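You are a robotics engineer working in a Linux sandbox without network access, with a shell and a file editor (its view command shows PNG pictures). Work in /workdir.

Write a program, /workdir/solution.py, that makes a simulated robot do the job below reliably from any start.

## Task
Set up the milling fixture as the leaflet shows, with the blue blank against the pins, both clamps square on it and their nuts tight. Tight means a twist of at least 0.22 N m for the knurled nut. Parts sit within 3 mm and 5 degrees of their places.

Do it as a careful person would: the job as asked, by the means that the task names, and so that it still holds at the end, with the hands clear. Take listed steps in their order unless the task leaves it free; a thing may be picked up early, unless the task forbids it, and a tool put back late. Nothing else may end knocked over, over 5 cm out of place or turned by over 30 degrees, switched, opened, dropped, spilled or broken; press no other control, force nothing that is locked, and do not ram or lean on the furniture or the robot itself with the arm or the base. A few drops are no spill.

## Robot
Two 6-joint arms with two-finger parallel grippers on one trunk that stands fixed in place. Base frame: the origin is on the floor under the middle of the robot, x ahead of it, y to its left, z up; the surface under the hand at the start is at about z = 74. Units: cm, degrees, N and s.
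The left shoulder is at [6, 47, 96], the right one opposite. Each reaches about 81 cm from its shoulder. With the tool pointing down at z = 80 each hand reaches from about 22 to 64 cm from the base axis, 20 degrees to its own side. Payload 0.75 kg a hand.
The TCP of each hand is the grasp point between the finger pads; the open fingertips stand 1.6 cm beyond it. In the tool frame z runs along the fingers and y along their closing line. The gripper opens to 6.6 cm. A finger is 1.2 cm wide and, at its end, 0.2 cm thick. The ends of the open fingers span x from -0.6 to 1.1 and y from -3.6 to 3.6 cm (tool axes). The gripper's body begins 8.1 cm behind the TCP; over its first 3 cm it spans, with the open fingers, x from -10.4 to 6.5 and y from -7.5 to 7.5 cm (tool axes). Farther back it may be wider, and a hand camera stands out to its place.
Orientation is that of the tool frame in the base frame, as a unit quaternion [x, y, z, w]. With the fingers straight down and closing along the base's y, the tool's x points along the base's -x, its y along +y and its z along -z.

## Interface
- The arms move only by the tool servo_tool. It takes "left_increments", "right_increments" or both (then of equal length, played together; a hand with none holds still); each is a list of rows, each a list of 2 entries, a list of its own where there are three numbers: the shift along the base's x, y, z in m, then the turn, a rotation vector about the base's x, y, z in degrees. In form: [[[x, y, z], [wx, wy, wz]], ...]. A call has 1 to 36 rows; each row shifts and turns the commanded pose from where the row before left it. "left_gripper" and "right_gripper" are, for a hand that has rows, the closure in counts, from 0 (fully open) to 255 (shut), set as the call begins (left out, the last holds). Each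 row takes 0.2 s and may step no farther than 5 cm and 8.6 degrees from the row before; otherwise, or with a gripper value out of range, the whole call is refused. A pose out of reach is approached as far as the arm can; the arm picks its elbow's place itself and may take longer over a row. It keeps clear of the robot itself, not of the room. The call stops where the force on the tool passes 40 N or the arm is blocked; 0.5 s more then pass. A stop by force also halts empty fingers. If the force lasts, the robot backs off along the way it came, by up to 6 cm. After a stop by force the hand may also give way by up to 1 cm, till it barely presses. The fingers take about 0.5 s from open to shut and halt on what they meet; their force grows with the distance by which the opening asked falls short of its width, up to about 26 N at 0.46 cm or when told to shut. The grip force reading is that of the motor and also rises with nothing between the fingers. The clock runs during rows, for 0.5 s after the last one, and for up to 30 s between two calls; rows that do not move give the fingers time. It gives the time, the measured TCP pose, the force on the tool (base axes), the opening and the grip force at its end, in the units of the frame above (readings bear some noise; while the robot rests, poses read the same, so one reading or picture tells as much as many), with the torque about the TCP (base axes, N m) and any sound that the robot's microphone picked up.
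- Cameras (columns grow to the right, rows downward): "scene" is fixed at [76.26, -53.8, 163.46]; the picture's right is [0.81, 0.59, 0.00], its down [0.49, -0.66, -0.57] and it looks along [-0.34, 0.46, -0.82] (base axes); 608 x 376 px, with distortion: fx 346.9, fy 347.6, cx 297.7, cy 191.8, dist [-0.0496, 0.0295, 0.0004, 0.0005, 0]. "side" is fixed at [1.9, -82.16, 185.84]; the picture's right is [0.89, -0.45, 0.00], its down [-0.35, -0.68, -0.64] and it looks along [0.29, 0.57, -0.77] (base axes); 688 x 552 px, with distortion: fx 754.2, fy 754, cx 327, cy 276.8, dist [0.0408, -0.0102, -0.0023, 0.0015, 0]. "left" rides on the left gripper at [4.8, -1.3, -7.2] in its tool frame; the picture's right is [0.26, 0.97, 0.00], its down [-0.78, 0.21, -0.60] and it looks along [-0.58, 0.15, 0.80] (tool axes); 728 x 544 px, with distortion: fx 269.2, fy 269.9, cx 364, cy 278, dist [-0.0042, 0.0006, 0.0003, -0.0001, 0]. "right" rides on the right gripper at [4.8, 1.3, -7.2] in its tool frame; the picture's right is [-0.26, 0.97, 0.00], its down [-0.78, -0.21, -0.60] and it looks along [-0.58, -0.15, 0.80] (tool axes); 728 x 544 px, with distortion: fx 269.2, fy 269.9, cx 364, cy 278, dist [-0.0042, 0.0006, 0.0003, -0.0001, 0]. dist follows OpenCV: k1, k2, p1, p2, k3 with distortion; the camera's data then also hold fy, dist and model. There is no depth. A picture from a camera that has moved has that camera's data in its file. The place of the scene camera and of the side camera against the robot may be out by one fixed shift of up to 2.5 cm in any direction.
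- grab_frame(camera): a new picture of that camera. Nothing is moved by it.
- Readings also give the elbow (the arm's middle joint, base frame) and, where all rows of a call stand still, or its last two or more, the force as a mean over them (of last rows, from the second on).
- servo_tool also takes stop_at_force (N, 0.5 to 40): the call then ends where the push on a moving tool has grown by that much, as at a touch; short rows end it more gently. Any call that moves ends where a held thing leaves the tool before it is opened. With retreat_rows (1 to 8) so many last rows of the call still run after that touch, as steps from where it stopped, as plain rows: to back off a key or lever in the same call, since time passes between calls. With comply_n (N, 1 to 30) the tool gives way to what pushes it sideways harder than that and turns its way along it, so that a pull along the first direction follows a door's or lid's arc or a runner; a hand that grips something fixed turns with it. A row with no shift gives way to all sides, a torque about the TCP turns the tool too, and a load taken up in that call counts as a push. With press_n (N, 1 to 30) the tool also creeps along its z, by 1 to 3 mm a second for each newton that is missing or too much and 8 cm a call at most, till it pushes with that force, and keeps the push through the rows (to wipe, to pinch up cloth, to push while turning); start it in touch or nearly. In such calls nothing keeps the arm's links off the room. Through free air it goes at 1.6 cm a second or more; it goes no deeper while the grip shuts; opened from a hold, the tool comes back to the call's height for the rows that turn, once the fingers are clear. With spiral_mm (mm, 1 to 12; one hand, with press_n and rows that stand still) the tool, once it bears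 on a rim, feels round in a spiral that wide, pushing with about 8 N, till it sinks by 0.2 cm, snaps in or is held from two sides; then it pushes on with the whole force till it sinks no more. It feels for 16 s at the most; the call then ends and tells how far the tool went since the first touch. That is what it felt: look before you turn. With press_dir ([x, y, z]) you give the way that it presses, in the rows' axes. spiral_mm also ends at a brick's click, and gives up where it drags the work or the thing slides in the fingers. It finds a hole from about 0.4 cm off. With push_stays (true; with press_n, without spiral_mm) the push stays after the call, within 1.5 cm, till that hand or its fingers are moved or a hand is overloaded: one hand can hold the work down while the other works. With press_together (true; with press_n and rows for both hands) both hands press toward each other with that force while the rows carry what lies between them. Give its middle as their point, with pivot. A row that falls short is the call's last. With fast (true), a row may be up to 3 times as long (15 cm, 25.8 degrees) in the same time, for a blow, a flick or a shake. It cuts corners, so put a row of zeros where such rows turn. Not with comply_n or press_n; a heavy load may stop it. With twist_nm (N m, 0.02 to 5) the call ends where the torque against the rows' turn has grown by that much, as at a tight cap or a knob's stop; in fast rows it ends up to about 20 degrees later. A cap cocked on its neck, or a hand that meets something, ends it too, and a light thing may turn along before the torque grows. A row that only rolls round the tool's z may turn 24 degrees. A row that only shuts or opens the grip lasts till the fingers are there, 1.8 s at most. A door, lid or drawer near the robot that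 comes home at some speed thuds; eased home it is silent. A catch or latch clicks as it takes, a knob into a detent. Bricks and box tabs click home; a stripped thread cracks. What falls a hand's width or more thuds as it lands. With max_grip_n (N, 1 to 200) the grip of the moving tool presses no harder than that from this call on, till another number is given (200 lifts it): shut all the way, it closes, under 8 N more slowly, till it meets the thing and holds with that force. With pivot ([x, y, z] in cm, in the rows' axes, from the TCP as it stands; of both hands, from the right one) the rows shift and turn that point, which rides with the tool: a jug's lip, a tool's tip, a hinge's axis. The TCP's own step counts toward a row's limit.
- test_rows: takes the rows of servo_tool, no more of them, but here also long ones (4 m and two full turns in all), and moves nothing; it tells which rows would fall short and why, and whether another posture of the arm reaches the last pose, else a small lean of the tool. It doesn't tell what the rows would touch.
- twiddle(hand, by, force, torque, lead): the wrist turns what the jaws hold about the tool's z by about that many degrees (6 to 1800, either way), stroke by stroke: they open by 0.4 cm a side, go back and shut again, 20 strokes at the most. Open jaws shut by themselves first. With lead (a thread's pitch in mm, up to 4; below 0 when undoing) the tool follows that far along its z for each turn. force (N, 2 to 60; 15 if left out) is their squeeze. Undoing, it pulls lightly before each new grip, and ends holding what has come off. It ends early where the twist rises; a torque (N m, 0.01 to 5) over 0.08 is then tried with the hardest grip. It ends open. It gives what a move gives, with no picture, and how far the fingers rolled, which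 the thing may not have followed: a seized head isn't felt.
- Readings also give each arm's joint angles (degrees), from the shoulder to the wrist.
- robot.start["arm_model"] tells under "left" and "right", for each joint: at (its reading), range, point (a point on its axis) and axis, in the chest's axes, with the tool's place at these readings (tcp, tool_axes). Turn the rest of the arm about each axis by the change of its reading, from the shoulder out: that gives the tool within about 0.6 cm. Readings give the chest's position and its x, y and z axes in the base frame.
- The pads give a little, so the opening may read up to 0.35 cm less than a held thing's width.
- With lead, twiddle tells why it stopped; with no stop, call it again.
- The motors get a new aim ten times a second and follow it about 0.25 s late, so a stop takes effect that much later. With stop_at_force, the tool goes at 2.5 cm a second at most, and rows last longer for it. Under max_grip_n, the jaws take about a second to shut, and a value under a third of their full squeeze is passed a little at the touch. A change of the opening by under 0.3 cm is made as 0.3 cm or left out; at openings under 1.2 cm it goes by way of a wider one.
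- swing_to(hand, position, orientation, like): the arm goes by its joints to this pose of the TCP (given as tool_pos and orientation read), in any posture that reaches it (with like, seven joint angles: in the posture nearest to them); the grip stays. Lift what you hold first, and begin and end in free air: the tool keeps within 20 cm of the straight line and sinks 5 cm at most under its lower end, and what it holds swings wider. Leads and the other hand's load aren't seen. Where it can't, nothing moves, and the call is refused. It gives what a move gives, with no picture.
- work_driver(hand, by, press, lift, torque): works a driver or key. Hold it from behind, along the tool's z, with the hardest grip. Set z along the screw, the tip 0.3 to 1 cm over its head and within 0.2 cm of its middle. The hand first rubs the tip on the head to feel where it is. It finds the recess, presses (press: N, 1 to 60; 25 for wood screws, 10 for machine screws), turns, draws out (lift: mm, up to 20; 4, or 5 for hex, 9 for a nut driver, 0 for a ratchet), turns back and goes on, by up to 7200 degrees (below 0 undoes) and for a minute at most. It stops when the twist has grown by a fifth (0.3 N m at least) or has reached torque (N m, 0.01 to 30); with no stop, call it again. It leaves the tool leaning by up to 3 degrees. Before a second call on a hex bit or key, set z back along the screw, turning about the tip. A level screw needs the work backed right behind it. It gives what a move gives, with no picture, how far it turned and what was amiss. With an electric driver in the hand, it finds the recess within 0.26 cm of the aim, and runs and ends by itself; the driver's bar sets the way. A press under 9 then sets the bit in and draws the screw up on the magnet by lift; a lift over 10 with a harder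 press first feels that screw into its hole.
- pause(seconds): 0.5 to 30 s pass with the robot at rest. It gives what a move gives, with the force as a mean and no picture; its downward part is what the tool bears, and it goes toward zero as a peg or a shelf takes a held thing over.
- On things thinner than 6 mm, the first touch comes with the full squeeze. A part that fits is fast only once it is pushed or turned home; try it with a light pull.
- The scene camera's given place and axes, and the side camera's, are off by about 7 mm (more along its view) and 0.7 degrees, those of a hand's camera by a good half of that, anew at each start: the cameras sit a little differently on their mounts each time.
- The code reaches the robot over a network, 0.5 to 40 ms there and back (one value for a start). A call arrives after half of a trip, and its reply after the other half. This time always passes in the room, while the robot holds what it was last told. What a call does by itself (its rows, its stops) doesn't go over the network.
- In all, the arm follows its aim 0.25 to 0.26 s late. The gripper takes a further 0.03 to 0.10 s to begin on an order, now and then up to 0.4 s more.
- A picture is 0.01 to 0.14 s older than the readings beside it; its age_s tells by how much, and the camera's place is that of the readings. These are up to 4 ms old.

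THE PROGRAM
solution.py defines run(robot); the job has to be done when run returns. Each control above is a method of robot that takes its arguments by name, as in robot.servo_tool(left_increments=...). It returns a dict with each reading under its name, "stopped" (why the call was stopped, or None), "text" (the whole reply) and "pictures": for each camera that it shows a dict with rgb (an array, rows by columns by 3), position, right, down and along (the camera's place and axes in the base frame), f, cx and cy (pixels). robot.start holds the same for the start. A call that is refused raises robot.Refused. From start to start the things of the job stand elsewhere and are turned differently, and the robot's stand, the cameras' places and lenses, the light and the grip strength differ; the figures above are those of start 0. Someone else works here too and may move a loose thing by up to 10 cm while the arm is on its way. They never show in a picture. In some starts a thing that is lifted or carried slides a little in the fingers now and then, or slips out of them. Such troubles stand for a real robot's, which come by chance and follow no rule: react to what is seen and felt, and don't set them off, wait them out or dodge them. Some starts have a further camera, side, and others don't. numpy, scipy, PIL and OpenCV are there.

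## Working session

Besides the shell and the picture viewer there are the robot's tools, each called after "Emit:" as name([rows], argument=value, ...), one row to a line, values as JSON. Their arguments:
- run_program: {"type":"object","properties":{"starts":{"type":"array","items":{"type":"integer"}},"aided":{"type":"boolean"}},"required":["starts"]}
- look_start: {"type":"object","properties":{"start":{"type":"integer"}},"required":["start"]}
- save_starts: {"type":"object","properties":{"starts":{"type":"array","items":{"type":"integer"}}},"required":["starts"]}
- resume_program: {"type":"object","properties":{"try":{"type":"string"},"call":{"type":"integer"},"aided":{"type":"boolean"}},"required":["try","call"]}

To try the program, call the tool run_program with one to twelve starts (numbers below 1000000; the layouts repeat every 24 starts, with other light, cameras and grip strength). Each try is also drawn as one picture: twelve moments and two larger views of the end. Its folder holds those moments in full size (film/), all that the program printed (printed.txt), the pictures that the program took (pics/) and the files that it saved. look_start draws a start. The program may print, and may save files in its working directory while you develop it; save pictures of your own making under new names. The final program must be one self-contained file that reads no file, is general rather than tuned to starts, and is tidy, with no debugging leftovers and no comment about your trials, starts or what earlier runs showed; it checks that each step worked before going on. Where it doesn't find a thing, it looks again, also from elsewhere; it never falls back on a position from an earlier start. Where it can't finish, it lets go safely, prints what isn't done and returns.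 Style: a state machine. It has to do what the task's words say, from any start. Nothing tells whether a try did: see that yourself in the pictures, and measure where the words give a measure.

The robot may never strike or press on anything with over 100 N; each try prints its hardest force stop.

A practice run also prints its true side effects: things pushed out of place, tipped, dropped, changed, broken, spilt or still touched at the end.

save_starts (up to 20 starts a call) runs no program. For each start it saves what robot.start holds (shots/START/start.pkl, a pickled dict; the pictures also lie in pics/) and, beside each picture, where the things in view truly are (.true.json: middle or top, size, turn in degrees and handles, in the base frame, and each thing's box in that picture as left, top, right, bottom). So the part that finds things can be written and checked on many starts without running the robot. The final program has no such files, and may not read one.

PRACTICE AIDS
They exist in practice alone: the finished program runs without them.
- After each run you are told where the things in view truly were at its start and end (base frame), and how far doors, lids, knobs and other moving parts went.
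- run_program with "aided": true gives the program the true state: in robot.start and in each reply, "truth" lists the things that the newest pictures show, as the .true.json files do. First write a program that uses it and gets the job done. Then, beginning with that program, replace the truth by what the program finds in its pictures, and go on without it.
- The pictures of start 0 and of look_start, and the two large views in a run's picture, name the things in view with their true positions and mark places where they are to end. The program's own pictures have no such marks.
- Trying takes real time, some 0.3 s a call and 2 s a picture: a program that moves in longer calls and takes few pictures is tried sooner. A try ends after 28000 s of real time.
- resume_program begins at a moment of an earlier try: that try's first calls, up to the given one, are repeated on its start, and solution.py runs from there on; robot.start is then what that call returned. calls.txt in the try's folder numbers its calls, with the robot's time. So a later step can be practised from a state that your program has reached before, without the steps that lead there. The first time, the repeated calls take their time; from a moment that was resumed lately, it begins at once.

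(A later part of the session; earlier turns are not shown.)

```bash
cd /workdir; ls; wc -l src/*.py; cat dev/build.sh; cat src/50_plan.py
```

```text
__pycache__
dev
pics
runs
shots
solution.py
src
start0
   109 src/00_head.py
   273 src/10_arm.py
   225 src/20_plate.py
   309 src/30_shapes.py
   112 src/40_world.py
   264 src/42_find.py
    57 src/45_scout.py
   260 src/50_plan.py
   202 src/55_handle.py
    80 src/57_screw.py
   367 src/60_job.py
  2258 total
#!/bin/bash
# build.sh extra...  -> solution.py
cd /workdir; cat src/*.py "$@" > solution.py; cat src/*.py dev/rec.py dev/t.py > dev/sol.py; python3 -m py_compile solution.py

# ---------------------------------------------------------------- planning

# The gripper keeps clear of the robot's deck on the far side of this plane.
DECK_NORMAL, DECK_DISTANCE = np.array([0.866, 0, 0.5]), 65.0


@dataclass(eq=False)
class Hold:
    """A way to hold a part: its pose in the tool's frame.

    A rough hold, aslant or end to end, only serves to lift a lying peg to a better spot; it gives the span it needs.
    """
    pose: np.ndarray
    cost: float
    lying: bool = False
    span: float = 0.0


@dataclass
class Carry:
    """One arm's way with a part: the tool's pose where it takes it and where it leaves it."""
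    cost: float
    arm: Arm
    hold: Hold
    pick: np.ndarray
    opening: float
    place: Place
    drop: np.ndarray
    leaving: float


def holding(point, heading, lean, depth):
    """The part's pose in a tool that pinches a point of it, with the fingers' lowest corner so far below that."""
    corner = np.array([0.38 + 0.55 * np.sign(lean) * min(1, abs(lean) / (10 * DEG)), 0, 1.6])
    down = np.array([np.sin(lean), 0, np.cos(lean)])
    pinch = np.array([0.38, 0, corner[2] - (depth - (corner[0] - 0.38) * down[0]) / down[2]])
    return frame(pinch) @ inverse(tool_frame(point, heading, lean))


@functools.cache
def holds_of(kind):
    holds = []
    for degrees in (0, 10, 18, 25, 30, 35, 40, 45, 50, -10, -18, -25, -30, -35, -40, -45, -50):
        lean = degrees * DEG
        cost = 0.6 * (degrees / 40) ** 2 + 0.008 * max(0, abs(degrees) - 40) ** 2 + 0.8 * (degrees < 0)
        if kind == "blank":
            holds += [Hold(holding([0, y, 0.8], np.pi / 2, lean, 0.6), cost + 2 * abs(y)) for y in (0, -1, 1)]
        elif kind == "clamp":
            holds += [Hold(holding([x, 0, 0.8], heading, lean, 0.6), cost + 0.6 * abs(x - 1.4))
                      for x in (1.4, 0, 3) for heading in (0, np.pi)]
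        elif kind == "washer":
            holds.append(Hold(holding([0, 0, 0.2], 0, lean, 0.45), cost))
            if abs(degrees) < 20:
                holds.append(Hold(holding([0, 0, 0.25], 0, lean, 0.24), cost + 2))
        elif kind == "nut":
            holds.append(Hold(holding([0, 0, 1.15], 0, lean, 0.7), cost))
        else:
            length, lying = HEIGHTS[kind], frame(rotation=rot_y(np.pi / 2))
            height = min(length - 0.4, 2.5)
            shank_hidden = degrees < 15
            holds.append(Hold(holding([0, 0, height], 0, lean, 0.7), cost + 0.5 * shank_hidden))
            ways = [(height, heading, 0.0) for heading in (0, 180) if degrees % 10 == 0 or abs(degrees) == 45]
            if abs(degrees) in (0, 25, 35, 45):
                ways += [(height, heading, 2.7) for heading in (40, 140, 220, 320)]
                ways += [(length / 2, heading, length) for heading in (90, 270)]
            for along, heading, span in ways:
                pose = holding([along, 0, 0], heading * DEG, lean, 0.56) @ lying
                holds.append(Hold(pose, cost + (7 if span else 1), True, span))
    return holds


def turns_of(kind):
    """The turns about its own z under which a part is the same."""
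    step = {"blank": 180, "clamp": 360}.get(kind, 15)
    return [frame(rotation=rot_z(angle)) for angle in np.arange(0, 360, step) * DEG]


def strain(arm, tool):
    """How awkward a pose is for an arm: 0 when easy, more where it has failed before, infinite when out of reach."""
    q = arm.solve(tool)
    if q is None:
        return np.inf
    spare = np.minimum(q - JOINT_LOW, JOINT_HIGH - q) / DEG
    over_deck = carry(chain(arm.shoulder, q)[0], [-3, 0, -8]) @ DECK_NORMAL - DECK_DISTANCE
    if over_deck < 0:
        return np.inf
    limits = 2 * (np.maximum(1 - np.r_[spare, over_deck] / [20, 10, 20, 30, 20, 25, 2], 0) ** 2).sum()
    failures = sum(np.all(np.abs(twist(other, tool)) < np.repeat([1.5, 12 * DEG], 3)) for other in arm.failed)
    return float(limits + 0.05 * q[5] ** 2 + 3 * failures)


def crowding(around, bench, tool, opening, closed=0.0):
    """The cost of having the hand near other things as it comes down to a pose; infinite where it would touch."""
    fingers = np.vstack([carry(pose, shape.corners) for shape, pose in fingers_at(tool, opening)])
    if carry(tool, PALM.corners)[:, 2].min() < bench + 0.4 or fingers[:, 2].min() < bench - 0.05:
        return np.inf
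    gap = around.hand_gap(tool, opening, closed)
    if gap > 0.05:
        gap = min(gap, around.hand_gap(shifted(tool, 1.5 * UP), opening))
    return 5 * max(0, 1 - gap / 0.8) ** 2 if gap > 0.05 else np.inf


class Stance:
    """The best ways for the hands to have one part at one pose."""

    def __init__(self, world, part, pose, spares):
        self.kind, self.pose, self.spares = part.kind, pose, spares
        self.bench = min(world.bench, carry(pose, part.shape.corners)[:, 2].min())
        self.around = Surroundings(world.bodies(part), pose[:3, 3])
        self.found = {}

    def best(self, arm, hold):
        """The cost, the tool's pose and the fingers' opening."""
        if (arm, hold) not in self.found:
            tools = [self.pose @ turn @ inverse(hold.pose) for turn in turns_of(self.kind)]
            tools = [tool for tool in tools if abs(tool[2, 1]) < 0.1 and tool[2, 2] < -0.62]
            best, width = (np.inf, None, None), WIDTHS[self.kind]
            for cost, tool in sorted(((strain(arm, tool), tool) for tool in tools), key=lambda pair: pair[0]):
                if cost < best[0] and arm.solve(shifted(tool, 4 * UP), 3 * DEG) is not None:
                    for spare, extra in self.spares:
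                        opening = (hold.span or width) + 2 * spare
                        if cost + extra < best[0]:
                            total = cost + extra + crowding(self.around, self.bench, tool, opening, width - 0.15)
                            best = min(best, (total, tool, opening), key=lambda way: way[0])
            self.found[arm, hold] = best
        return self.found[arm, hold]


TAKING, LEAVING = ((0.7, 0), (0.45, 0.6), (0.3, 1.5)), ((0.55, 0), (0.35, 0.3))
RELAY_COST = 4.0


def ranked(stance, arms):
    """Each arm and hold that is possible in a stance, the cheapest first."""
    ways = [(stance.best(arm, hold)[0] + hold.cost, arm, hold) for arm in arms for hold in holds_of(stance.kind)]
    return sorted([way for way in ways if way[0] < np.inf], key=lambda way: way[0])


def cheapest(ways, stance):
    """The way that is best when it also has to serve in another stance."""
    best = (np.inf, None, None)
    for cost, arm, hold in ways:
        if cost < best[0]:
            best = min(best, (cost + stance.best(arm, hold)[0], arm, hold), key=lambda way: way[0])
    return best


def central_spots(world, arms):
    """Spots on the bench, those that suit both arms first."""
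    spots = [spot for spot in level_grid([42, 0, world.bench], 18, 31, 0.4).reshape(-1, 3) if world.margin(spot) > 4]
    return sorted(spots, key=lambda spot: max(np.linalg.norm(spot - arm.shoulder) for arm in arms))


def relay_places(world, part, arms):
    """Free places that suit both arms, each with the cost of leaving the part there."""
    places = []
    if part.kind in PEGS:
        places = [(0, in_hole(world.plate, hole)) for hole in np.flatnonzero((RINGS == "-") & (HOLES[:, 0] < -2))]
        places = [(cost, place) for cost, place in places if not world.occupied(Thing(part.kind, place.pose))
                  and np.linalg.norm(place.pose[:3, 3] - part.pose[:3, 3]) > 1]
        if is_upright(part.pose):
            return places
    rest = rests(part.kind)[-1][0]
    turns = np.arange(0, {"blank": 180, "washer": 1, "nut": 1}.get(part.kind, 360), 22.5) * DEG
    used = []
    for spot in central_spots(world, arms):
        if len(used) < 10 and all(np.linalg.norm(spot - other) > 3 for other in used):
            around = Surroundings(world.bodies(part), spot, 12)
            poses = [frame(spot, rot_z(turn)) @ rest for turn in turns]
            poses = [pose for pose in poses if around.gap(part.shape, pose) > 1.5
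                     and min(map(world.margin, carry(pose, part.shape.corners))) > 1.5]
            places += [(2 * (part.kind in PEGS), Place(pose)) for pose in poses]
            used += [spot] if poses else []
    return places


def plan_carry(world, arms, part, goal, held=None, direct=True):
    """The next carry on the best way to the goal: straight there, or to a place where the part is taken anew.

    For a part that is in a hand already, held gives the arm and the hold.
    """
    start = Stance(world, part, part.pose, TAKING)
    end = Stance(world, part, shifted(goal.pose, goal.release * UP), LEAVING)
    firsts = [(0, *held)] if held else ranked(start, arms)
    best, arm, hold = cheapest(firsts if direct else [], end)
    choice = (arm, hold, goal, end)
    if firsts and best > RELAY_COST + firsts[0][0]:
        lasts = ranked(end, arms)
        for extra, place in relay_places(world, part, arms):
            middle = Stance(world, part, place.pose, TAKING)
            cost, arm, hold = cheapest(firsts[:20], middle)
            cost += RELAY_COST + extra
            if cost < best:
                onward = cheapest([way for way in lasts if way[2].lying != is_upright(place.pose)][:12], middle)[0]
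                cost += onward if onward < np.inf else 30 if place.entry else 60
            if cost < best:
                best, choice = cost, (arm, hold, place, middle)
    if best == np.inf:
        return None
    arm, hold, place, stance = choice
    return Carry(best, arm, hold, *start.best(arm, hold)[1:], place, *stance.best(arm, hold)[1:])


@dataclass
class Drag:
    """A level stroke with the shut fingertips pressed on a part, and where it should leave the part."""
    cost: float
    arm: Arm
    start: np.ndarray
    stroke: np.ndarray
    result: np.ndarray


def slid(part, point, stroke):
    """The poses through which a flat part trails when a point of it is moved."""
    poses, count = [part.pose], int(np.linalg.norm(stroke) / 0.7) + 1
    for _ in range(count):
        middle = carry(poses[-1], part.shape.middle)
        across = np.cross(UP, carry(poses[-1], point) - middle)
        turn = across @ stroke / count / (part.shape.radius ** 2 + across @ across)
        poses.append(moved(poses[-1], np.r_[stroke / count - turn * across, turn * UP], middle))
    return poses


def drag_start(world, arm, around, contact, stroke):
    """The cost and the tool's pose for shut fingertips on a point, clear for a stroke."""
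    best = (np.inf, None)
    for lean in (0, 15, 25, 32, 37, 42):
        tool = tool_frame(contact, arm.bearing(contact), lean * DEG)
        tool = shifted(tool, contact - carry(tool, FINGERTIP + [0.5 if lean else 0, 0, 0.3]))
        poses = [shifted(tool, share * stroke) for share in (-0.05, 0.5, 1)]
        cost = np.mean([strain(arm, pose) for pose in poses])
        if cost < best[0]:
            cost += np.mean([crowding(around, world.bench, pose, 0) for pose in poses])
            best = min(best, (cost, tool), key=lambda way: way[0])
    return best


def plan_drag(world, arms, part):
    """A drag that brings a far or hemmed-in blank or clamp to where it can be picked up; or None."""
    arm = min(arms, key=lambda arm: np.linalg.norm(arm.shoulder - part.middle))
    inward = unit((arm.shoulder - part.middle) * [1, 1, 0])
    around = Surroundings(world.bodies(part), part.middle)
    points = box([0], (-6.2, 0, 6.2), [1.2]) if part.kind == "blank" else box((1.4, 4.3), [0], [1.2])
    least, best = min(0.5, around.gap(part.shape, shifted(part.pose, 0.1 * UP))), None
    for point, swerve, length in itertools.product(points, (0, 35, -35, 70, -70), (3, 6, 9)):
        stroke = rot_z(swerve * DEG) @ inward * length
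        cost, start = drag_start(world, arm, around, carry(part.pose, point), stroke)
        if cost + 0.15 * length >= (best.cost if best else np.inf):
            continue
        poses = slid(part, point, stroke)
        gap = min(around.gap(part.shape, shifted(pose, 0.1 * UP)) for pose in poses[1:])
        if gap >= least and min(map(world.margin, carry(poses[-1], part.shape.corners))) > 3:
            picks = ranked(Stance(world, part, poses[-1], TAKING), [arm])
            cost += picks[0][0] if picks else 20 - length * np.cos(swerve * DEG)
            cost += 0.15 * length + 2 * max(0, 1.5 - gap)
            if best is None or cost < best.cost:
                best = Drag(cost, arm, start, stroke, poses[-1])
    return best
```

```bash
cd /workdir; cat src/00_head.py src/42_find.py
```

```text
"""Sets up the milling fixture: rest buttons, locating pins, heel posts, blank, clamps, washers, nuts.

Lengths are in cm and angles in radians; poses are 4 x 4 matrices in the base frame.
"""
import collections
import enum
import functools
import itertools
import time
from dataclasses import dataclass

import cv2
import numpy as np
from scipy.optimize import least_squares
from scipy.spatial import ConvexHull

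cv2.setNumThreads(1)
DEG = np.pi / 180
UP = np.array([0.0, 0.0, 1.0])


class Trouble(Exception):
    """A step did not work as expected."""


class Stopped(Trouble):
    """A move ended early."""


# ---------------------------------------------------------------- geometry

def rot(vector):
    return cv2.Rodrigues(np.asarray(vector, float))[0]


def rotvec(matrix):
    return cv2.Rodrigues(np.ascontiguousarray(matrix[:3, :3]))[0].ravel()


def rot_y(angle):
    c, s = np.cos(angle), np.sin(angle)
    return np.array([[c, 0, s], [0, 1, 0], [-s, 0, c]])


def rot_z(angle):
    c, s = np.cos(angle), np.sin(angle)
    return np.array([[c, -s, 0], [s, c, 0], [0, 0, 1]])


def frame(position=(0, 0, 0), rotation=np.eye(3)):
    pose = np.eye(4)
    pose[:3, :3], pose[:3, 3] = rotation, position
    return pose


def inverse(pose):
    return frame(-pose[:3, :3].T @ pose[:3, 3], pose[:3, :3].T)


def carry(pose, points):
    return np.asarray(points, float) @ pose[:3, :3].T + pose[:3, 3]


def shifted(pose, shift):
    return frame(pose[:3, 3] + shift, pose[:3, :3])


def twist(start, end):
    """The shift and the turn that lead from one pose to another."""
    return np.r_[end[:3, 3] - start[:3, 3], rotvec(end[:3, :3] @ start[:3, :3].T)]


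def twisted(pose, step):
    return frame(pose[:3, 3] + step[:3], rot(step[3:]) @ pose[:3, :3])


def tool_frame(position, heading, lean):
    """Fingers down, closing level and across the heading, tips leaning out along the heading."""
    return frame(position, rot_z(heading) @ rot_y(np.pi - lean))


def heading_of(tool):
    return np.arctan2(-tool[0, 1], tool[1, 1])


def from_axes(position, axes):
    u, _, v = np.linalg.svd(np.array(axes, float).T)
    return frame(position, u @ v)


def from_quaternion(position, quaternion):
    *axis, w = quaternion
    size = np.linalg.norm(axis)
    return frame(position, rot(np.array(axis) / max(size, 1e-9) * 2 * np.arctan2(size, w)))


def to_quaternion(pose):
    vector = rotvec(pose)
    angle = np.linalg.norm(vector)
    return [*(vector / max(angle, 1e-9) * np.sin(angle / 2)), np.cos(angle / 2)]


def wrap(angle, period=2 * np.pi):
    return (angle + period / 2) % period - period / 2


def unit(vector):
    return vector / np.maximum(np.linalg.norm(vector, axis=-1, keepdims=True), 1e-9)


# ---------------------------------------------------------------- finding things

WOOD, NOT_WOOD, STEEL, DARK, BRASS, BLUE = range(6)
COLOURS = {"leaflet": NOT_WOOD, "stand": BLUE, "board": BLUE, "blank": BLUE, "clamp": DARK, "nut": STEEL,
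           "washer": STEEL, "post": BRASS, "button": DARK, "pin": STEEL}
COUNTS = {"leaflet": 1, "stand": 1, "board": 1, "blank": 1, "clamp": 2, "nut": 2, "washer": 2, "post": 2,
          "button": 3, "pin": 3}
STAND_HOLES = box((-4.5, 0, 4.5), (-5, 0, 5), [2.2])
BOARD_SEATS = box((-3, 3), [0], [1.7])
TOPS = {"plate": (*PLATE_HALF, 0.0), "stand": (7, 7.5, 2.2)}
LEAFLET_FOOT = Shape().solid(box((0, 4), (-21, 21), (0, 1)))
PER_CM = 3
SEEN, FAINT = 0.36, 0.24  # the support at which an outline counts by itself, and with other signs of the thing


def ramp(values, low, high):
    return np.clip((values - low) / (high - low), 0, 1)


def wood_colour(views, bench):
    """The bench's colour as one camera sees it."""
    grid = level_grid([52, 0, bench], 22, 52, 0.5).reshape(-1, 3)
    return np.median(np.vstack([view.sample(view.rgb, grid[in_sight(view, grid, [])], 0) for view in views]), axis=0)


def colour_classes(view):
    """Per class of colour, how well each pixel fits it."""
    if view.colours is None:
        tone = np.log((cv2.GaussianBlur(view.rgb.astype(np.float32), (0, 0), 0.7) + 8) / np.float32(view.arm.wood + 8))
        light, cold = tone.mean(axis=2), tone[..., 2] - tone[..., 0]
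        blue, brass = ramp(cold, 0.35, 0.55), ramp(cold, -0.2, -0.4)
        dark = np.maximum(ramp(light, -0.35, -0.65) * ramp(cold, 0.04, 0.12), ramp(light, -0.9, -1.15))
        dark *= 1 - blue - brass
        steel = ramp(cold, 0.05, 0.14) * (1 - blue) * ramp(light, -0.75, -0.45)
        other = np.minimum(blue + brass + dark + steel, 1)
        view.colours = [np.uint8(255 * fit) for fit in (1 - other, other, steel, dark, brass, blue)]
    return view.colours


def uncovered(view, bodies):
    """A mask of the pixels that show neither the fingers nor the given bodies."""
    mask = np.full(view.rgb.shape[:2], 255, np.uint8)
    for shape, pose in [*view.fingers, *bodies]:
        points = carry(pose, np.vstack([shape.corners, shape.points]))
        points = points[unit(points - view.eye) @ view.pose[:3, 2] > 0.2]
        if len(points) > 2:
            cv2.fillConvexPoly(mask, cv2.convexHull(np.int32(view.project(points))), 0)
    return cv2.erode(mask, np.ones((5, 5), np.uint8))


def colour_at(views, masks, points, colour):
    """How well points fit a class of colour, over the pictures that show them; the nearer ones count more."""
    total, weights = np.zeros((2,) + points.shape[:-1], np.float32)
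    for view, mask in zip(views, masks):
        seen = sample(np.dstack([colour_classes(view)[colour], mask]), view.project(points), 0) / np.float32(255)
        weight = seen[..., 1] * (30 ** 2 / ((points - view.eye) ** 2).sum(axis=-1)) ** 2
        total += weight * seen[..., 0]
        weights += weight
    return total / (weights + 0.003), weights / (weights + 0.003)


def rests(kind):
    """The ways a thing lies on a level: its pose there, the height at which it shows best, its distinct turns."""
    shape = SHAPES[kind]
    if kind == "leaflet":
        return [(np.eye(4), 0.2, np.arange(-21, 22, 3) * DEG)]
    period = {"stand": 180, "board": 180, "blank": 180, "clamp": 360}.get(kind, 0)
    turns = np.arange(0, period + 1e-6, 6 if period == 180 else 12)[:-1 if period else None] * DEG
    height = {**HEIGHTS, "board": 0.8, "stand": 2.2, "clamp": 0.8}[kind]
    ways = [(frame(-shape.middle * [1, 1, 0]), height, turns)]
    if kind in PEGS:
        lying = frame([0, 0, HEAD_RADIUS], rot_y(np.pi / 2)) @ frame(-shape.middle)
        ways.append((lying, 1.0, np.arange(0, 360, 15) * DEG))
    return ways


def stencil(shape, pose, height):
    """Weights that add up to one within a shape's section, and to minus one in a band round it."""
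    half = (np.ceil((np.abs(carry(pose, shape.corners)[:, :2]).max() + 2) * PER_CM) + 0.5) / PER_CM
    grid = level_grid([0.5 / PER_CM, 0.5 / PER_CM, height - 0.1], half - 1e-6, half - 1e-6, PER_CM)
    local = carry(inverse(pose), grid)
    gap = shape.distance(local)
    inside, band = gap < -0.05, (gap > 0.3) & (gap < 1.0 + 0.02 * shape.radius)
    if shape is LEAFLET_FOOT:
        band &= local[..., 0] < 2
    return np.float32(inside / inside.sum()), np.float32(band / band.sum())


def best_views(views, thing, bodies, count=4):
    """The pictures that show most of a thing from nearest."""
    spots = carry(thing.pose, thing.shape.points[::len(thing.shape.points) // 8])
    worth = [in_sight(view, spots, bodies).mean() / np.linalg.norm(view.eye - thing.middle) for view in views]
    return [views[i] for i in np.argsort(worth)[::-1][:count] if worth[i] > 0]


def is_upright(pose):
    return pose[2, 2] > 0.9


def fit_resting(thing, views, bodies, shift, turn, rise=0.3):
    """Fit a thing that rests on a level, within so much of where it is thought to be; gives the support."""
    if is_upright(thing.pose) and thing.kind in (*PEGS, "washer", "nut"):
        turn = 0.0
    coarse, fine = level_freedoms(shift, turn, rise), level_freedoms(0.4, min(turn, 0.1), rise)
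    thing.pose, support = fit_shape(thing.shape, thing.pose, views, coarse, fine, bodies)
    return support


def fit_placed(part, place, views, bodies):
    """Fit a part where it was put; one in a hole or on a stud can only ride up. Gives the support."""
    if not place.release:
        part.pose = place.pose
        return fit_resting(part, views, bodies, 0.7, 0.8 / part.shape.radius, 0)
    coarse, fine = level_freedoms(0, 0, 0.6), level_freedoms(0.03, 0, 0.2)
    part.pose, support = fit_shape(part.shape, shifted(place.pose, 0.4 * UP), views, coarse, fine, bodies)
    return support


def fit_cocked(part, place, views, bodies):
    """Fit a part that may stand askew in its hole's mouth or hang on its stud's end; gives the support."""
    mouth = place.pose[:3, 3] + place.entry * UP
    poses = [frame(mouth, rot(tilt)) @ frame(-0.3 * UP) for tilt in box(*[np.arange(-30, 31, 6) * DEG] * 2, [0])]
    start = max(poses, key=lambda pose: support_of(traces_of(part.shape, pose, views, bodies)))
    part.pose, support = refine(part.shape, start, views, np.diag([0.05, 0.05, 0.1, 0.1, 0.1, 0])[:5], bodies)
    return support


def find_placed(world, part, place, views):
    """Whether a part is where it was put, straight or askew; a faint outline will do where it covers a hole."""
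    if any(place.hole in measure_holes(view, world.plate, view.pose)[0] for view in views):
        return False
    bodies, askew = world.bodies(part), Thing(part.kind, place.pose)
    least = FAINT / np.sqrt(len(views)) if place.hole >= 0 else SEEN
    support = fit_placed(part, place, views, bodies)
    if support > SEEN or (support > least and sits(part, place)):
        return True
    if len(views) == 1 or not place.release:
        return False
    other = fit_cocked(askew, place, views, bodies)
    part.pose = askew.pose if other > support else part.pose
    return max(support, other) > least


def fit_held(shape, pose, view, bodies):
    """Fit a part between the fingers; the farther it would have slid or turned, the clearer that has to show."""
    axes, pinch = np.kron(np.eye(2), view.tool[:3, :3].T), carry(view.tool, FINGERTIP)
    sliding = axes[[0, 2, 4]] * np.array([0.4, 0.4, 9 * DEG])[:, None]
    seating = axes * np.array([0.3, 0.06, 0.3, 1 * DEG, 5 * DEG, 1 * DEG])[:, None]

    def fit(start, span, doubt):
        found, support = fit_shape(shape, start, [view], span * sliding, seating, bodies, pinch)
        return support - doubt - (shape.distance(carry(inverse(found), pinch)) > 0.5), found, support

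    fits = [fit(pose, 0.3, 0.0), fit(pose, 1, 0.04)]
    if max(support for *_, support in fits) < 0.38:
        for turn in np.arange(-80, 81, 20) * DEG:
            start = search(shape, moved(pose, turn * axes[4], pinch), [view], sliding * [[4], [4], [1]], bodies, pinch)
            fits.append(fit(start, 1, 0.15 if turn else 0.1))
    return max(fits, key=lambda fit: fit[0])[1:]


def guesses_on_bench(world, views, masks, kind, centre, half):
    """Poses on the bench at which the colours suggest a thing, each with a score."""
    shape, guesses = LEAFLET_FOOT if kind == "leaflet" else SHAPES[kind], []
    for rest, height, turns in rests(kind):
        grid = level_grid([*centre[:2], world.bench + height], *half, PER_CM)
        fit, known = colour_at(views, masks, grid, COLOURS[kind])
        scores = []
        for turn in turns:
            inside, band = stencil(shape, frame(rotation=rot_z(turn)) @ rest, height)
            within, seen, beside = (cv2.filter2D(image, -1, weights, borderType=cv2.BORDER_CONSTANT)
                                    for image, weights in ((fit, inside), (known, inside), (fit, band)))
            scores.append(within / np.maximum(seen, 0.6) - beside)
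        best = np.max(scores, axis=0)
        peaks = (best == cv2.dilate(best, np.ones((7, 7)))) & (best > 0.25)
        peaks = zip(best[peaks], turns[np.argmax(scores, axis=0)[peaks]], grid[peaks] - height * UP)
        peaks = sorted([peak for peak in peaks if world.margin(peak[2]) > 0.3], key=lambda peak: -peak[0])
        for score, turn, spot in peaks[:3 + 2 * COUNTS[kind]]:
            ends = (0, np.pi) if kind == "clamp" or not is_upright(rest) else (0,)
            guesses += [(score, frame(spot, rot_z(turn + end)) @ rest) for end in ends]
    return guesses


def guesses_in_seats(world, views, kind):
    """The holes and seats at which the colours suggest a thing, each with a score."""
    if kind in PEGS:
        seats = [carry(stand.pose, STAND_HOLES) for stand in world.of_kind("stand")]
        seats = np.vstack([*seats, carry(world.plate, np.delete(HOLES, STUD_HOLES, axis=0))]) - SHANK * UP
    elif kind == "washer":
        seats = [carry(board.pose, BOARD_SEATS) for board in world.of_kind("board")]
        seats = np.vstack([*seats, carry(world.plate, HOLES[list(STUD_HOLES)] + WASHER_SEAT * UP)])
    elif kind == "nut":
        seats = np.vstack([carry(world.plate, HOLES[list(STUD_HOLES)] + (NUT_SEAT + ride) * UP) for ride in (0.1, 0.7)])
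    else:
        return []
    tops = seats[:, None] + circle(0.4 if kind in PEGS else 0.8, HEIGHTS[kind], 6)
    fit = colour_at(views, [uncovered(view, []) for view in views], tops, COLOURS[kind])[0].mean(axis=1)
    return [(0.7 * score, frame(seat)) for score, seat in zip(fit, seats) if score > 0.6]


def confirmed(world, views, kind, guesses):
    """The things that the edges bear out, the surest first; a guess is a merit, a pose and how far off it may be."""
    bodies, rated, found = world.bodies(), [], []
    for merit, pose, shift in guesses:
        thing = Thing(kind, pose)
        if not world.occupied(thing):
            nearest = best_views(views, thing, bodies)
            if kind == "leaflet":
                fit_resting(thing, nearest, bodies, 3.0, 0.06)
            support = fit_resting(thing, nearest, bodies, shift, min(0.2, 0.8 / thing.shape.radius))
            if support > 0.2 and support + merit > 0.66:
                rated.append((support + merit, thing))
    for _, thing in sorted(rated, key=lambda pair: -pair[0]):
        if not any(overlap(thing, other) for other in found):
            found.append(thing)
    return found


def find(world, views, kind, centre, half):
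    """Things of a kind in a region that the world does not know yet."""
    masks, shift = [uncovered(view, world.bodies()) for view in views], 0.5 if SHAPES[kind].radius < 3 else 0.9
    guesses = [(*guess, shift) for guess in guesses_on_bench(world, views, masks, kind, centre, half)]
    guesses += [(*guess, 0.15) for guess in guesses_in_seats(world, views, kind)]
    pale = 0.09 if COLOURS[kind] in (STEEL, NOT_WOOD) else 0.0
    return confirmed(world, views, kind, [(0.4 * score + pale, pose, shift) for score, pose, shift in guesses
                                          if np.all(np.abs(pose[:3, 3] - centre)[:2] < half)])


def blemishes(view, base, others):
    """Per pixel that should show the top of a thing, how clearly it differs from that top's usual colour."""
    *half, height = TOPS[base.kind]
    top = Shape().block(*[(0.3 - size, size - 0.3) for size in half], (height - 0.1, height))
    bare = (uncovered(view, others) > 0) & (uncovered(view, [(top, base.pose)]) == 0)
    tone = np.log(view.rgb.astype(np.float32) + 8)
    usual = np.median(tone[bare], axis=0) if bare.any() else 0
    return np.float32(bare * ramp(np.abs(tone - usual).max(axis=2), 0.15, 0.35))


def find_on_top(world, views, kind, base):
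    """Things of a kind that lie on the plate or the stand; colour tells little there, so all poses are tried."""
    shape, (rest, _, turns), (*half, height), guesses = SHAPES[kind], rests(kind)[-1], TOPS[base.kind], []
    odd = [blemishes(view, base, world.bodies(base)) for view in views]
    core = shape.middle + 0.8 * (shape.skin - shape.middle)
    freedoms = level_freedoms(1.4, turns[1] / 2 if len(turns) > 1 else 0)
    rings = carry(world.plate, HOLES[RINGS != "-"])
    for x, y, turn in itertools.product(*[np.arange(1.4 - size, size, 2.8) for size in half], turns):
        pose = search(shape, base.pose @ frame([x, y, height], rot_z(turn)) @ rest, views, freedoms)
        if kind != "washer" or np.linalg.norm(rings - pose[:3, 3], axis=1).min() > 0.5:
            share = np.mean([view.sample(image, carry(pose, core), 0) for view, image in zip(views, odd)])
            guesses.append((0.14 + 0.4 * share, pose, 0.3))
    guesses.sort(key=lambda guess: -guess[0] - support_of(traces_of(shape, guess[1], views, ())))
    return confirmed(world, views, kind, guesses[:30])


def bench_outline(world, views):
    """The corners of the wood round the plate."""
    grid = level_grid([55, 0, world.bench], 40, 62, 1)
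    wood, known = colour_at(views, [uncovered(view, []) for view in views], grid, WOOD)
    near_plate = np.all(np.abs(carry(inverse(world.plate), grid))[..., :2] < PLATE_HALF + 6, axis=-1)
    solid = cv2.morphologyEx(np.uint8((wood > 0.6) & (known > 0.5)), cv2.MORPH_OPEN, np.ones((3, 3)))
    labels = cv2.connectedComponents(solid, connectivity=4)[1]
    ours = np.isin(labels, labels[near_plate & (labels > 0)])
    return cv2.convexHull(np.float32(grid[ours][:, :2]))
```

```bash
cd /workdir; cat src/55_handle.py src/57_screw.py
```

```text
# ---------------------------------------------------------------- handling

HOVER = 3.2
ROUTES = ((13.5, 0), (16, 0), (14, 6), (18, 6), (16, 13), (21, 13))


class Hand:
    """An arm at work in the world, and the part that it holds."""

    def __init__(self, arm, world):
        self.arm, self.world = arm, world
        self.part = self.grasp = None
        self.span = 0.0

    @property
    def held_pose(self):
        return self.arm.pose @ self.grasp

    def clearance(self, path):
        """The least gap between the hand, with what it holds, and everything else."""
        tools = [self.arm.pose_at(q) for q in path]
        around = Surroundings(self.world.bodies(self.part), tools[0][:3, 3], np.inf)
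        gaps = [around.hand_gap(tool, self.arm.width) for tool in tools]
        if self.part:
            gaps += [around.gap(self.part.shape, tool @ self.grasp) for tool in tools]
        return min(*gaps, *[tool[2, 3] - self.world.bench - 9 for tool in tools])

    def travel(self, goal, **options):
        """Go up, over everything and down to a pose."""
        arm, routes = self.arm, []
        arm.trim = np.zeros(3)
        for height, back in ROUTES:
            height += self.world.bench
            corners = [arm.raised(arm.pose, height), arm.raised(arm.pose, height, back),
                       arm.raised(goal, height, back), arm.raised(goal, height), goal]
            path, last, gap = [arm.q], arm.pose, 0
            for leg, corner in enumerate(corners):
                if leg in (2, 4) or np.abs(twist(last, corner)).max() > 0.3:
                    rows = arm.way(path[-1], corner, 4.0 if leg == 2 else 3.0, leg != 2)
                    gap = self.clearance(rows) if leg == 2 else gap
                    path, last = path + rows, corner
            routes.append((gap, path[1:]))
            if gap > 1.6:
                break
        arm.follow(max(routes, key=lambda route: route[0])[1], **options)

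    def lift(self, height):
        arm = self.arm
        arm.line(arm.raised(arm.pose, min(arm.pose[2, 3] + height, self.world.bench + 17)), free=False)

    def park(self):
        parked = posted(self.arm, PARKED)
        if np.linalg.norm(self.arm.pose[:3, 3] - parked[:3, 3]) > 3:
            self.travel(parked)

    def look(self, target):
        """A picture; where it shows the plate, the arm's place is corrected by it near a target point."""
        view = self.arm.look()
        if np.linalg.norm(target - self.world.plate[:3, 3]) < 14:
            found = sight_plate(view, self.world.plate, view.pose, 7, (0.15, 0.3 * DEG))
            if found is not None:
                self.arm.trim = self.arm.trim + carry(found[0] @ inverse(view.pose), target) - target
        return self.arm.place(view)

    def take(self, part, tool, span):
        """Go down round a part and grip it."""
        arm = self.arm
        arm.line(tool, 1.0)
        arm.settle(tool, 0.13)
        arm.grip(0)
        self.part, self.grasp, self.span = part, inverse(arm.pose) @ part.pose, span
        if not span:
            self.grasp[1, 3] -= carry(self.grasp, part.shape.middle)[1]
        if not self.holds():
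            raise Trouble(f"the fingers missed the {part.kind}")
        arm.load = MASSES.get(part.kind, 0.02)

    def holds(self):
        if self.part is None:
            return False
        return self.arm.width > 0.5 if self.span else -0.45 < self.arm.width - WIDTHS[self.part.kind] < 0.25

    def let_go(self, opening):
        self.arm.grip(opening)
        self.part, self.arm.load = None, 0.0

    def measure_grasp(self, view):
        """See how the part sits between the fingers."""
        if not self.holds():
            raise Trouble(f"the {self.part.kind} has left the fingers")
        if self.span:
            return
        before = view.tool @ self.grasp
        pose, support = fit_held(self.part.shape, before, view, self.world.bodies(self.part))
        if support < 0.28:
            raise Trouble(f"the {self.part.kind} is not seen between the fingers")
        self.grasp = inverse(view.tool) @ pose
        if np.linalg.norm(twist(before, pose)[3:]) > 12 * DEG:
            raise Trouble(f"the {self.part.kind} has turned in the fingers")

    def tool_for(self, pose, like):
        """The tool's pose, near a given one, that brings the held part to a pose."""
        now = inverse(pose) @ like @ self.grasp
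        turn = np.arctan2(now[1, 0] - now[0, 1], now[0, 0] + now[1, 1])
        if self.part.kind in PERIODS:
            turn -= wrap(turn, PERIODS[self.part.kind])
        return pose @ frame(rotation=rot_z(turn)) @ inverse(self.grasp)

    def bring(self, pose, pace=0.8, free=False):
        self.arm.line(self.tool_for(pose, self.arm.pose), pace, free=free)

    def align(self, pose):
        """Look, and correct the held part's pose in free air."""
        self.measure_grasp(self.look(pose[:3, 3]))
        tool = self.tool_for(pose, self.arm.pose)
        if np.abs(twist(self.arm.pose, tool) / np.repeat([0.3, 2 * DEG], 3)).max() > 1:
            self.arm.line(tool, 0.8)
        self.arm.settle(tool, [0.07, 0.07, 0.25])

    def above(self, place):
        return self.held_pose[2, 3] - place.pose[2, 3]

    def enter(self, place):
        """Get the held part into its hole or over its stud: by aim, and failing that by feel."""
        kind, over = self.part.kind, place.entry + 0.8
        for attempt in range(4):
            self.align(shifted(place.pose, over * UP))
            self.bring(shifted(place.pose, (place.entry - 0.55) * UP), 0.5)
            if kind == "nut":
                self.measure_grasp(self.look(place.pose[:3, 3]))
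                if self.has_entered(place, -0.08, 0.16 + 0.08 * attempt):
                    return
            else:
                if not self.has_entered(place, 0.25) and (attempt > 1 or kind == "washer"):
                    self.feel_in(4)
                if self.has_entered(place, 0.25):
                    self.measure_grasp(self.look(place.pose[:3, 3]))
                    if self.has_entered(place, 0.15, 0.5) and self.sinks(place):
                        return
            self.arm.line(shifted(self.arm.pose, (over - self.above(place)) * UP), free=False)
        raise Trouble(f"the {kind} did not go in")

    def feel_in(self, width):
        """Feel for the hole or stud in a spiral, then lift the fingers off whatever they have come to press on."""
        self.arm.press(5, spiral_mm=width)
        self.arm.line(shifted(self.arm.pose, 0.4 * UP), 0.5, free=False)

    def has_entered(self, place, depth, aside=np.inf):
        """Whether the held part is in by some depth, and no more than so far aside."""
        return self.above(place) < place.entry - depth and np.linalg.norm((self.held_pose - place.pose)[:2, 3]) < aside

    def sinks(self, place):
        """Lower a part that has entered to the height at which it is let go; tells whether it gets there."""
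        low = place.release + 0.35 if place.release else place.entry
        if self.above(place) > low:
            self.bring(shifted(place.pose, place.release * UP))
        if self.above(place) > low:
            self.feel_in(3)
        return self.above(place) <= low

    def lay(self, pose, exactly):
        """Lower the held part until it bears on what is under it."""
        if exactly:
            self.bring(shifted(pose, 0.4 * UP))
            self.arm.settle(self.tool_for(shifted(pose, 0.4 * UP), self.arm.pose), [0.12, 0.12, 0.4])
        self.arm.load = 0.0
        self.bring(shifted(pose, -(0.1 if exactly else 0.3) * UP), 0.5)

    def push_home(self, place, opening):
        """Slide the held blank along the side pins to the end pin, let go, and push it flush with one finger."""
        arm = self.arm
        axes = place.pose[:3, :3]
        arm.push(self.tool_for(place.pose @ frame([0, -0.5, 0]), arm.pose), axes @ [-3, 0, -1])
        for force in (6, 9, 12):
            arm.push(self.tool_for(place.pose, arm.pose), axes @ [-3, force, -2])
            if carry(inverse(place.pose), self.held_pose[:3, 3])[1] > -0.05:
                break
        arm.get_in_step()
        centred = self.tool_for(place.pose, arm.pose)
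        self.let_go(opening)
        play = (opening - WIDTHS["blank"]) / 2
        for push in ([-play - 0.8, 0.6, 0], [-0.1, 0, 0]):
            arm.line(shifted(centred, axes @ push), 0.5, free=False)

    def set_down(self, spots):
        """Lower the held part onto the first free spot that the arm reaches, and let it go."""
        arm, part = self.arm, self.part
        for spot, lean in itertools.product(spots, (0, 25 * DEG)):
            tool = tool_frame(spot, arm.bearing(spot), lean)
            lowest = min(carry(pose, shape.corners)[:, 2].min()
                         for shape, pose in [(part.shape, tool @ self.grasp), *fingers_at(tool, arm.width)])
            tool = shifted(tool, (spot[2] - lowest) * UP)
            around = Surroundings(self.world.bodies(part), spot)
            if strain(arm, tool) < 2 and min(around.hand_gap(tool, arm.width + 1),
                                             around.gap(part.shape, tool @ self.grasp)) > 1:
                self.travel(shifted(tool, HOVER * UP))
                arm.line(tool, 0.8, free=False)
                break
        part.pose = self.held_pose
        self.let_go(arm.width + 1)
        self.lift(HOVER)

# ---------------------------------------------------------------- screwing

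STROKE_STEP, NUT_OPENING, PITCH = 7.5 * DEG, 4.2, 0.125
TIGHT = 0.26  # N m, with a margin over the 0.22 that the job asks for


class Wrench:
    """One arm's hold on a nut, and the longest range of headings through which it turns clockwise about the stud."""

    def __init__(self, world, arm, nut, place, hold):
        self.arm, self.hold = arm, hold
        self.seat, self.height = place.pose[:3, 3], place.entry
        around = Surroundings(world.bodies(nut), self.seat)
        runs, last = [[]], None
        for heading in arm.bearing(self.seat) - np.arange(-20, 21) * STROKE_STEP:
            q = arm.solve(self.tool(heading), -2 * DEG)
            fine = q is not None and around.hand_gap(self.tool(heading, self.height), NUT_OPENING, WIDTHS["nut"]) > 0.3
            if not fine or (last is not None and np.abs(q - last).max() > 22 * DEG):
                runs.append([])
            if fine:
                runs[-1].append(heading)
            last = q
        self.headings = np.array(max(runs, key=len))

    def tool(self, heading, sink=0.0):
        return frame(self.seat + (self.height - sink) * UP, rot_z(heading)) @ inverse(self.hold)

    @property
    def heading(self):
        bearing = self.arm.bearing(self.seat)
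        return bearing + wrap(heading_of(self.arm.pose) - bearing)

    def middle(self, count):
        """So many headings from the middle of the range."""
        return self.headings[max(0, (len(self.headings) - count) // 2):][:count]

    def turn(self, heading, sink=0.0, **options):
        """Turn about the stud to a heading; tells whether the turn went through."""
        count = int(abs(heading - self.heading) / STROKE_STEP) + 1
        path = [self.arm.need(self.tool(step, sink)) for step in np.linspace(self.heading, heading, count + 1)[1:]]
        try:
            self.arm.follow(path, free=False, **options)
        except Stopped:
            return False
        return True

    def go_back(self, heading):
        """Open the fingers and turn back, raised so that they stay off the clamp."""
        self.turn(self.heading, -0.6, **self.arm.opened(NUT_OPENING))
        if not self.turn(heading, -0.5):
            raise Trouble("the open fingers met something by the nut")

    def grip(self, heading, sink=0.0):
        self.arm.settle(self.tool(heading, sink), [0.12, 0.12, 0.2])
        self.arm.grip(0)
        if abs(self.arm.width - WIDTHS["nut"]) > 0.4:
            raise Trouble("the fingers missed the nut")

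    def short_stroke(self, heading):
        """The torques that the wrist reads over a stroke too short for the nut to work out of the fingers."""
        torques = []
        for step in (8, 16, 24):
            if self.turn(heading - step * DEG):
                torques.append(self.arm.torque)
        return torques or [0.0]

    def pull_up(self):
        """Work the nut tight, till the pads slip on its knurl; gives the highest twist beyond the wrist's friction."""
        starts = self.middle(8)[:4]
        self.go_back(starts[0])
        idle, most = np.mean(self.short_stroke(starts[0])), 0.0
        for count in range(10):
            start = starts[count % len(starts)]
            self.go_back(start)
            self.grip(start)
            most = max(most, max(self.short_stroke(start)) - idle)
            if (count >= 1 and most < 0.12) or (count >= 4 and most > TIGHT):
                break
        return most
```

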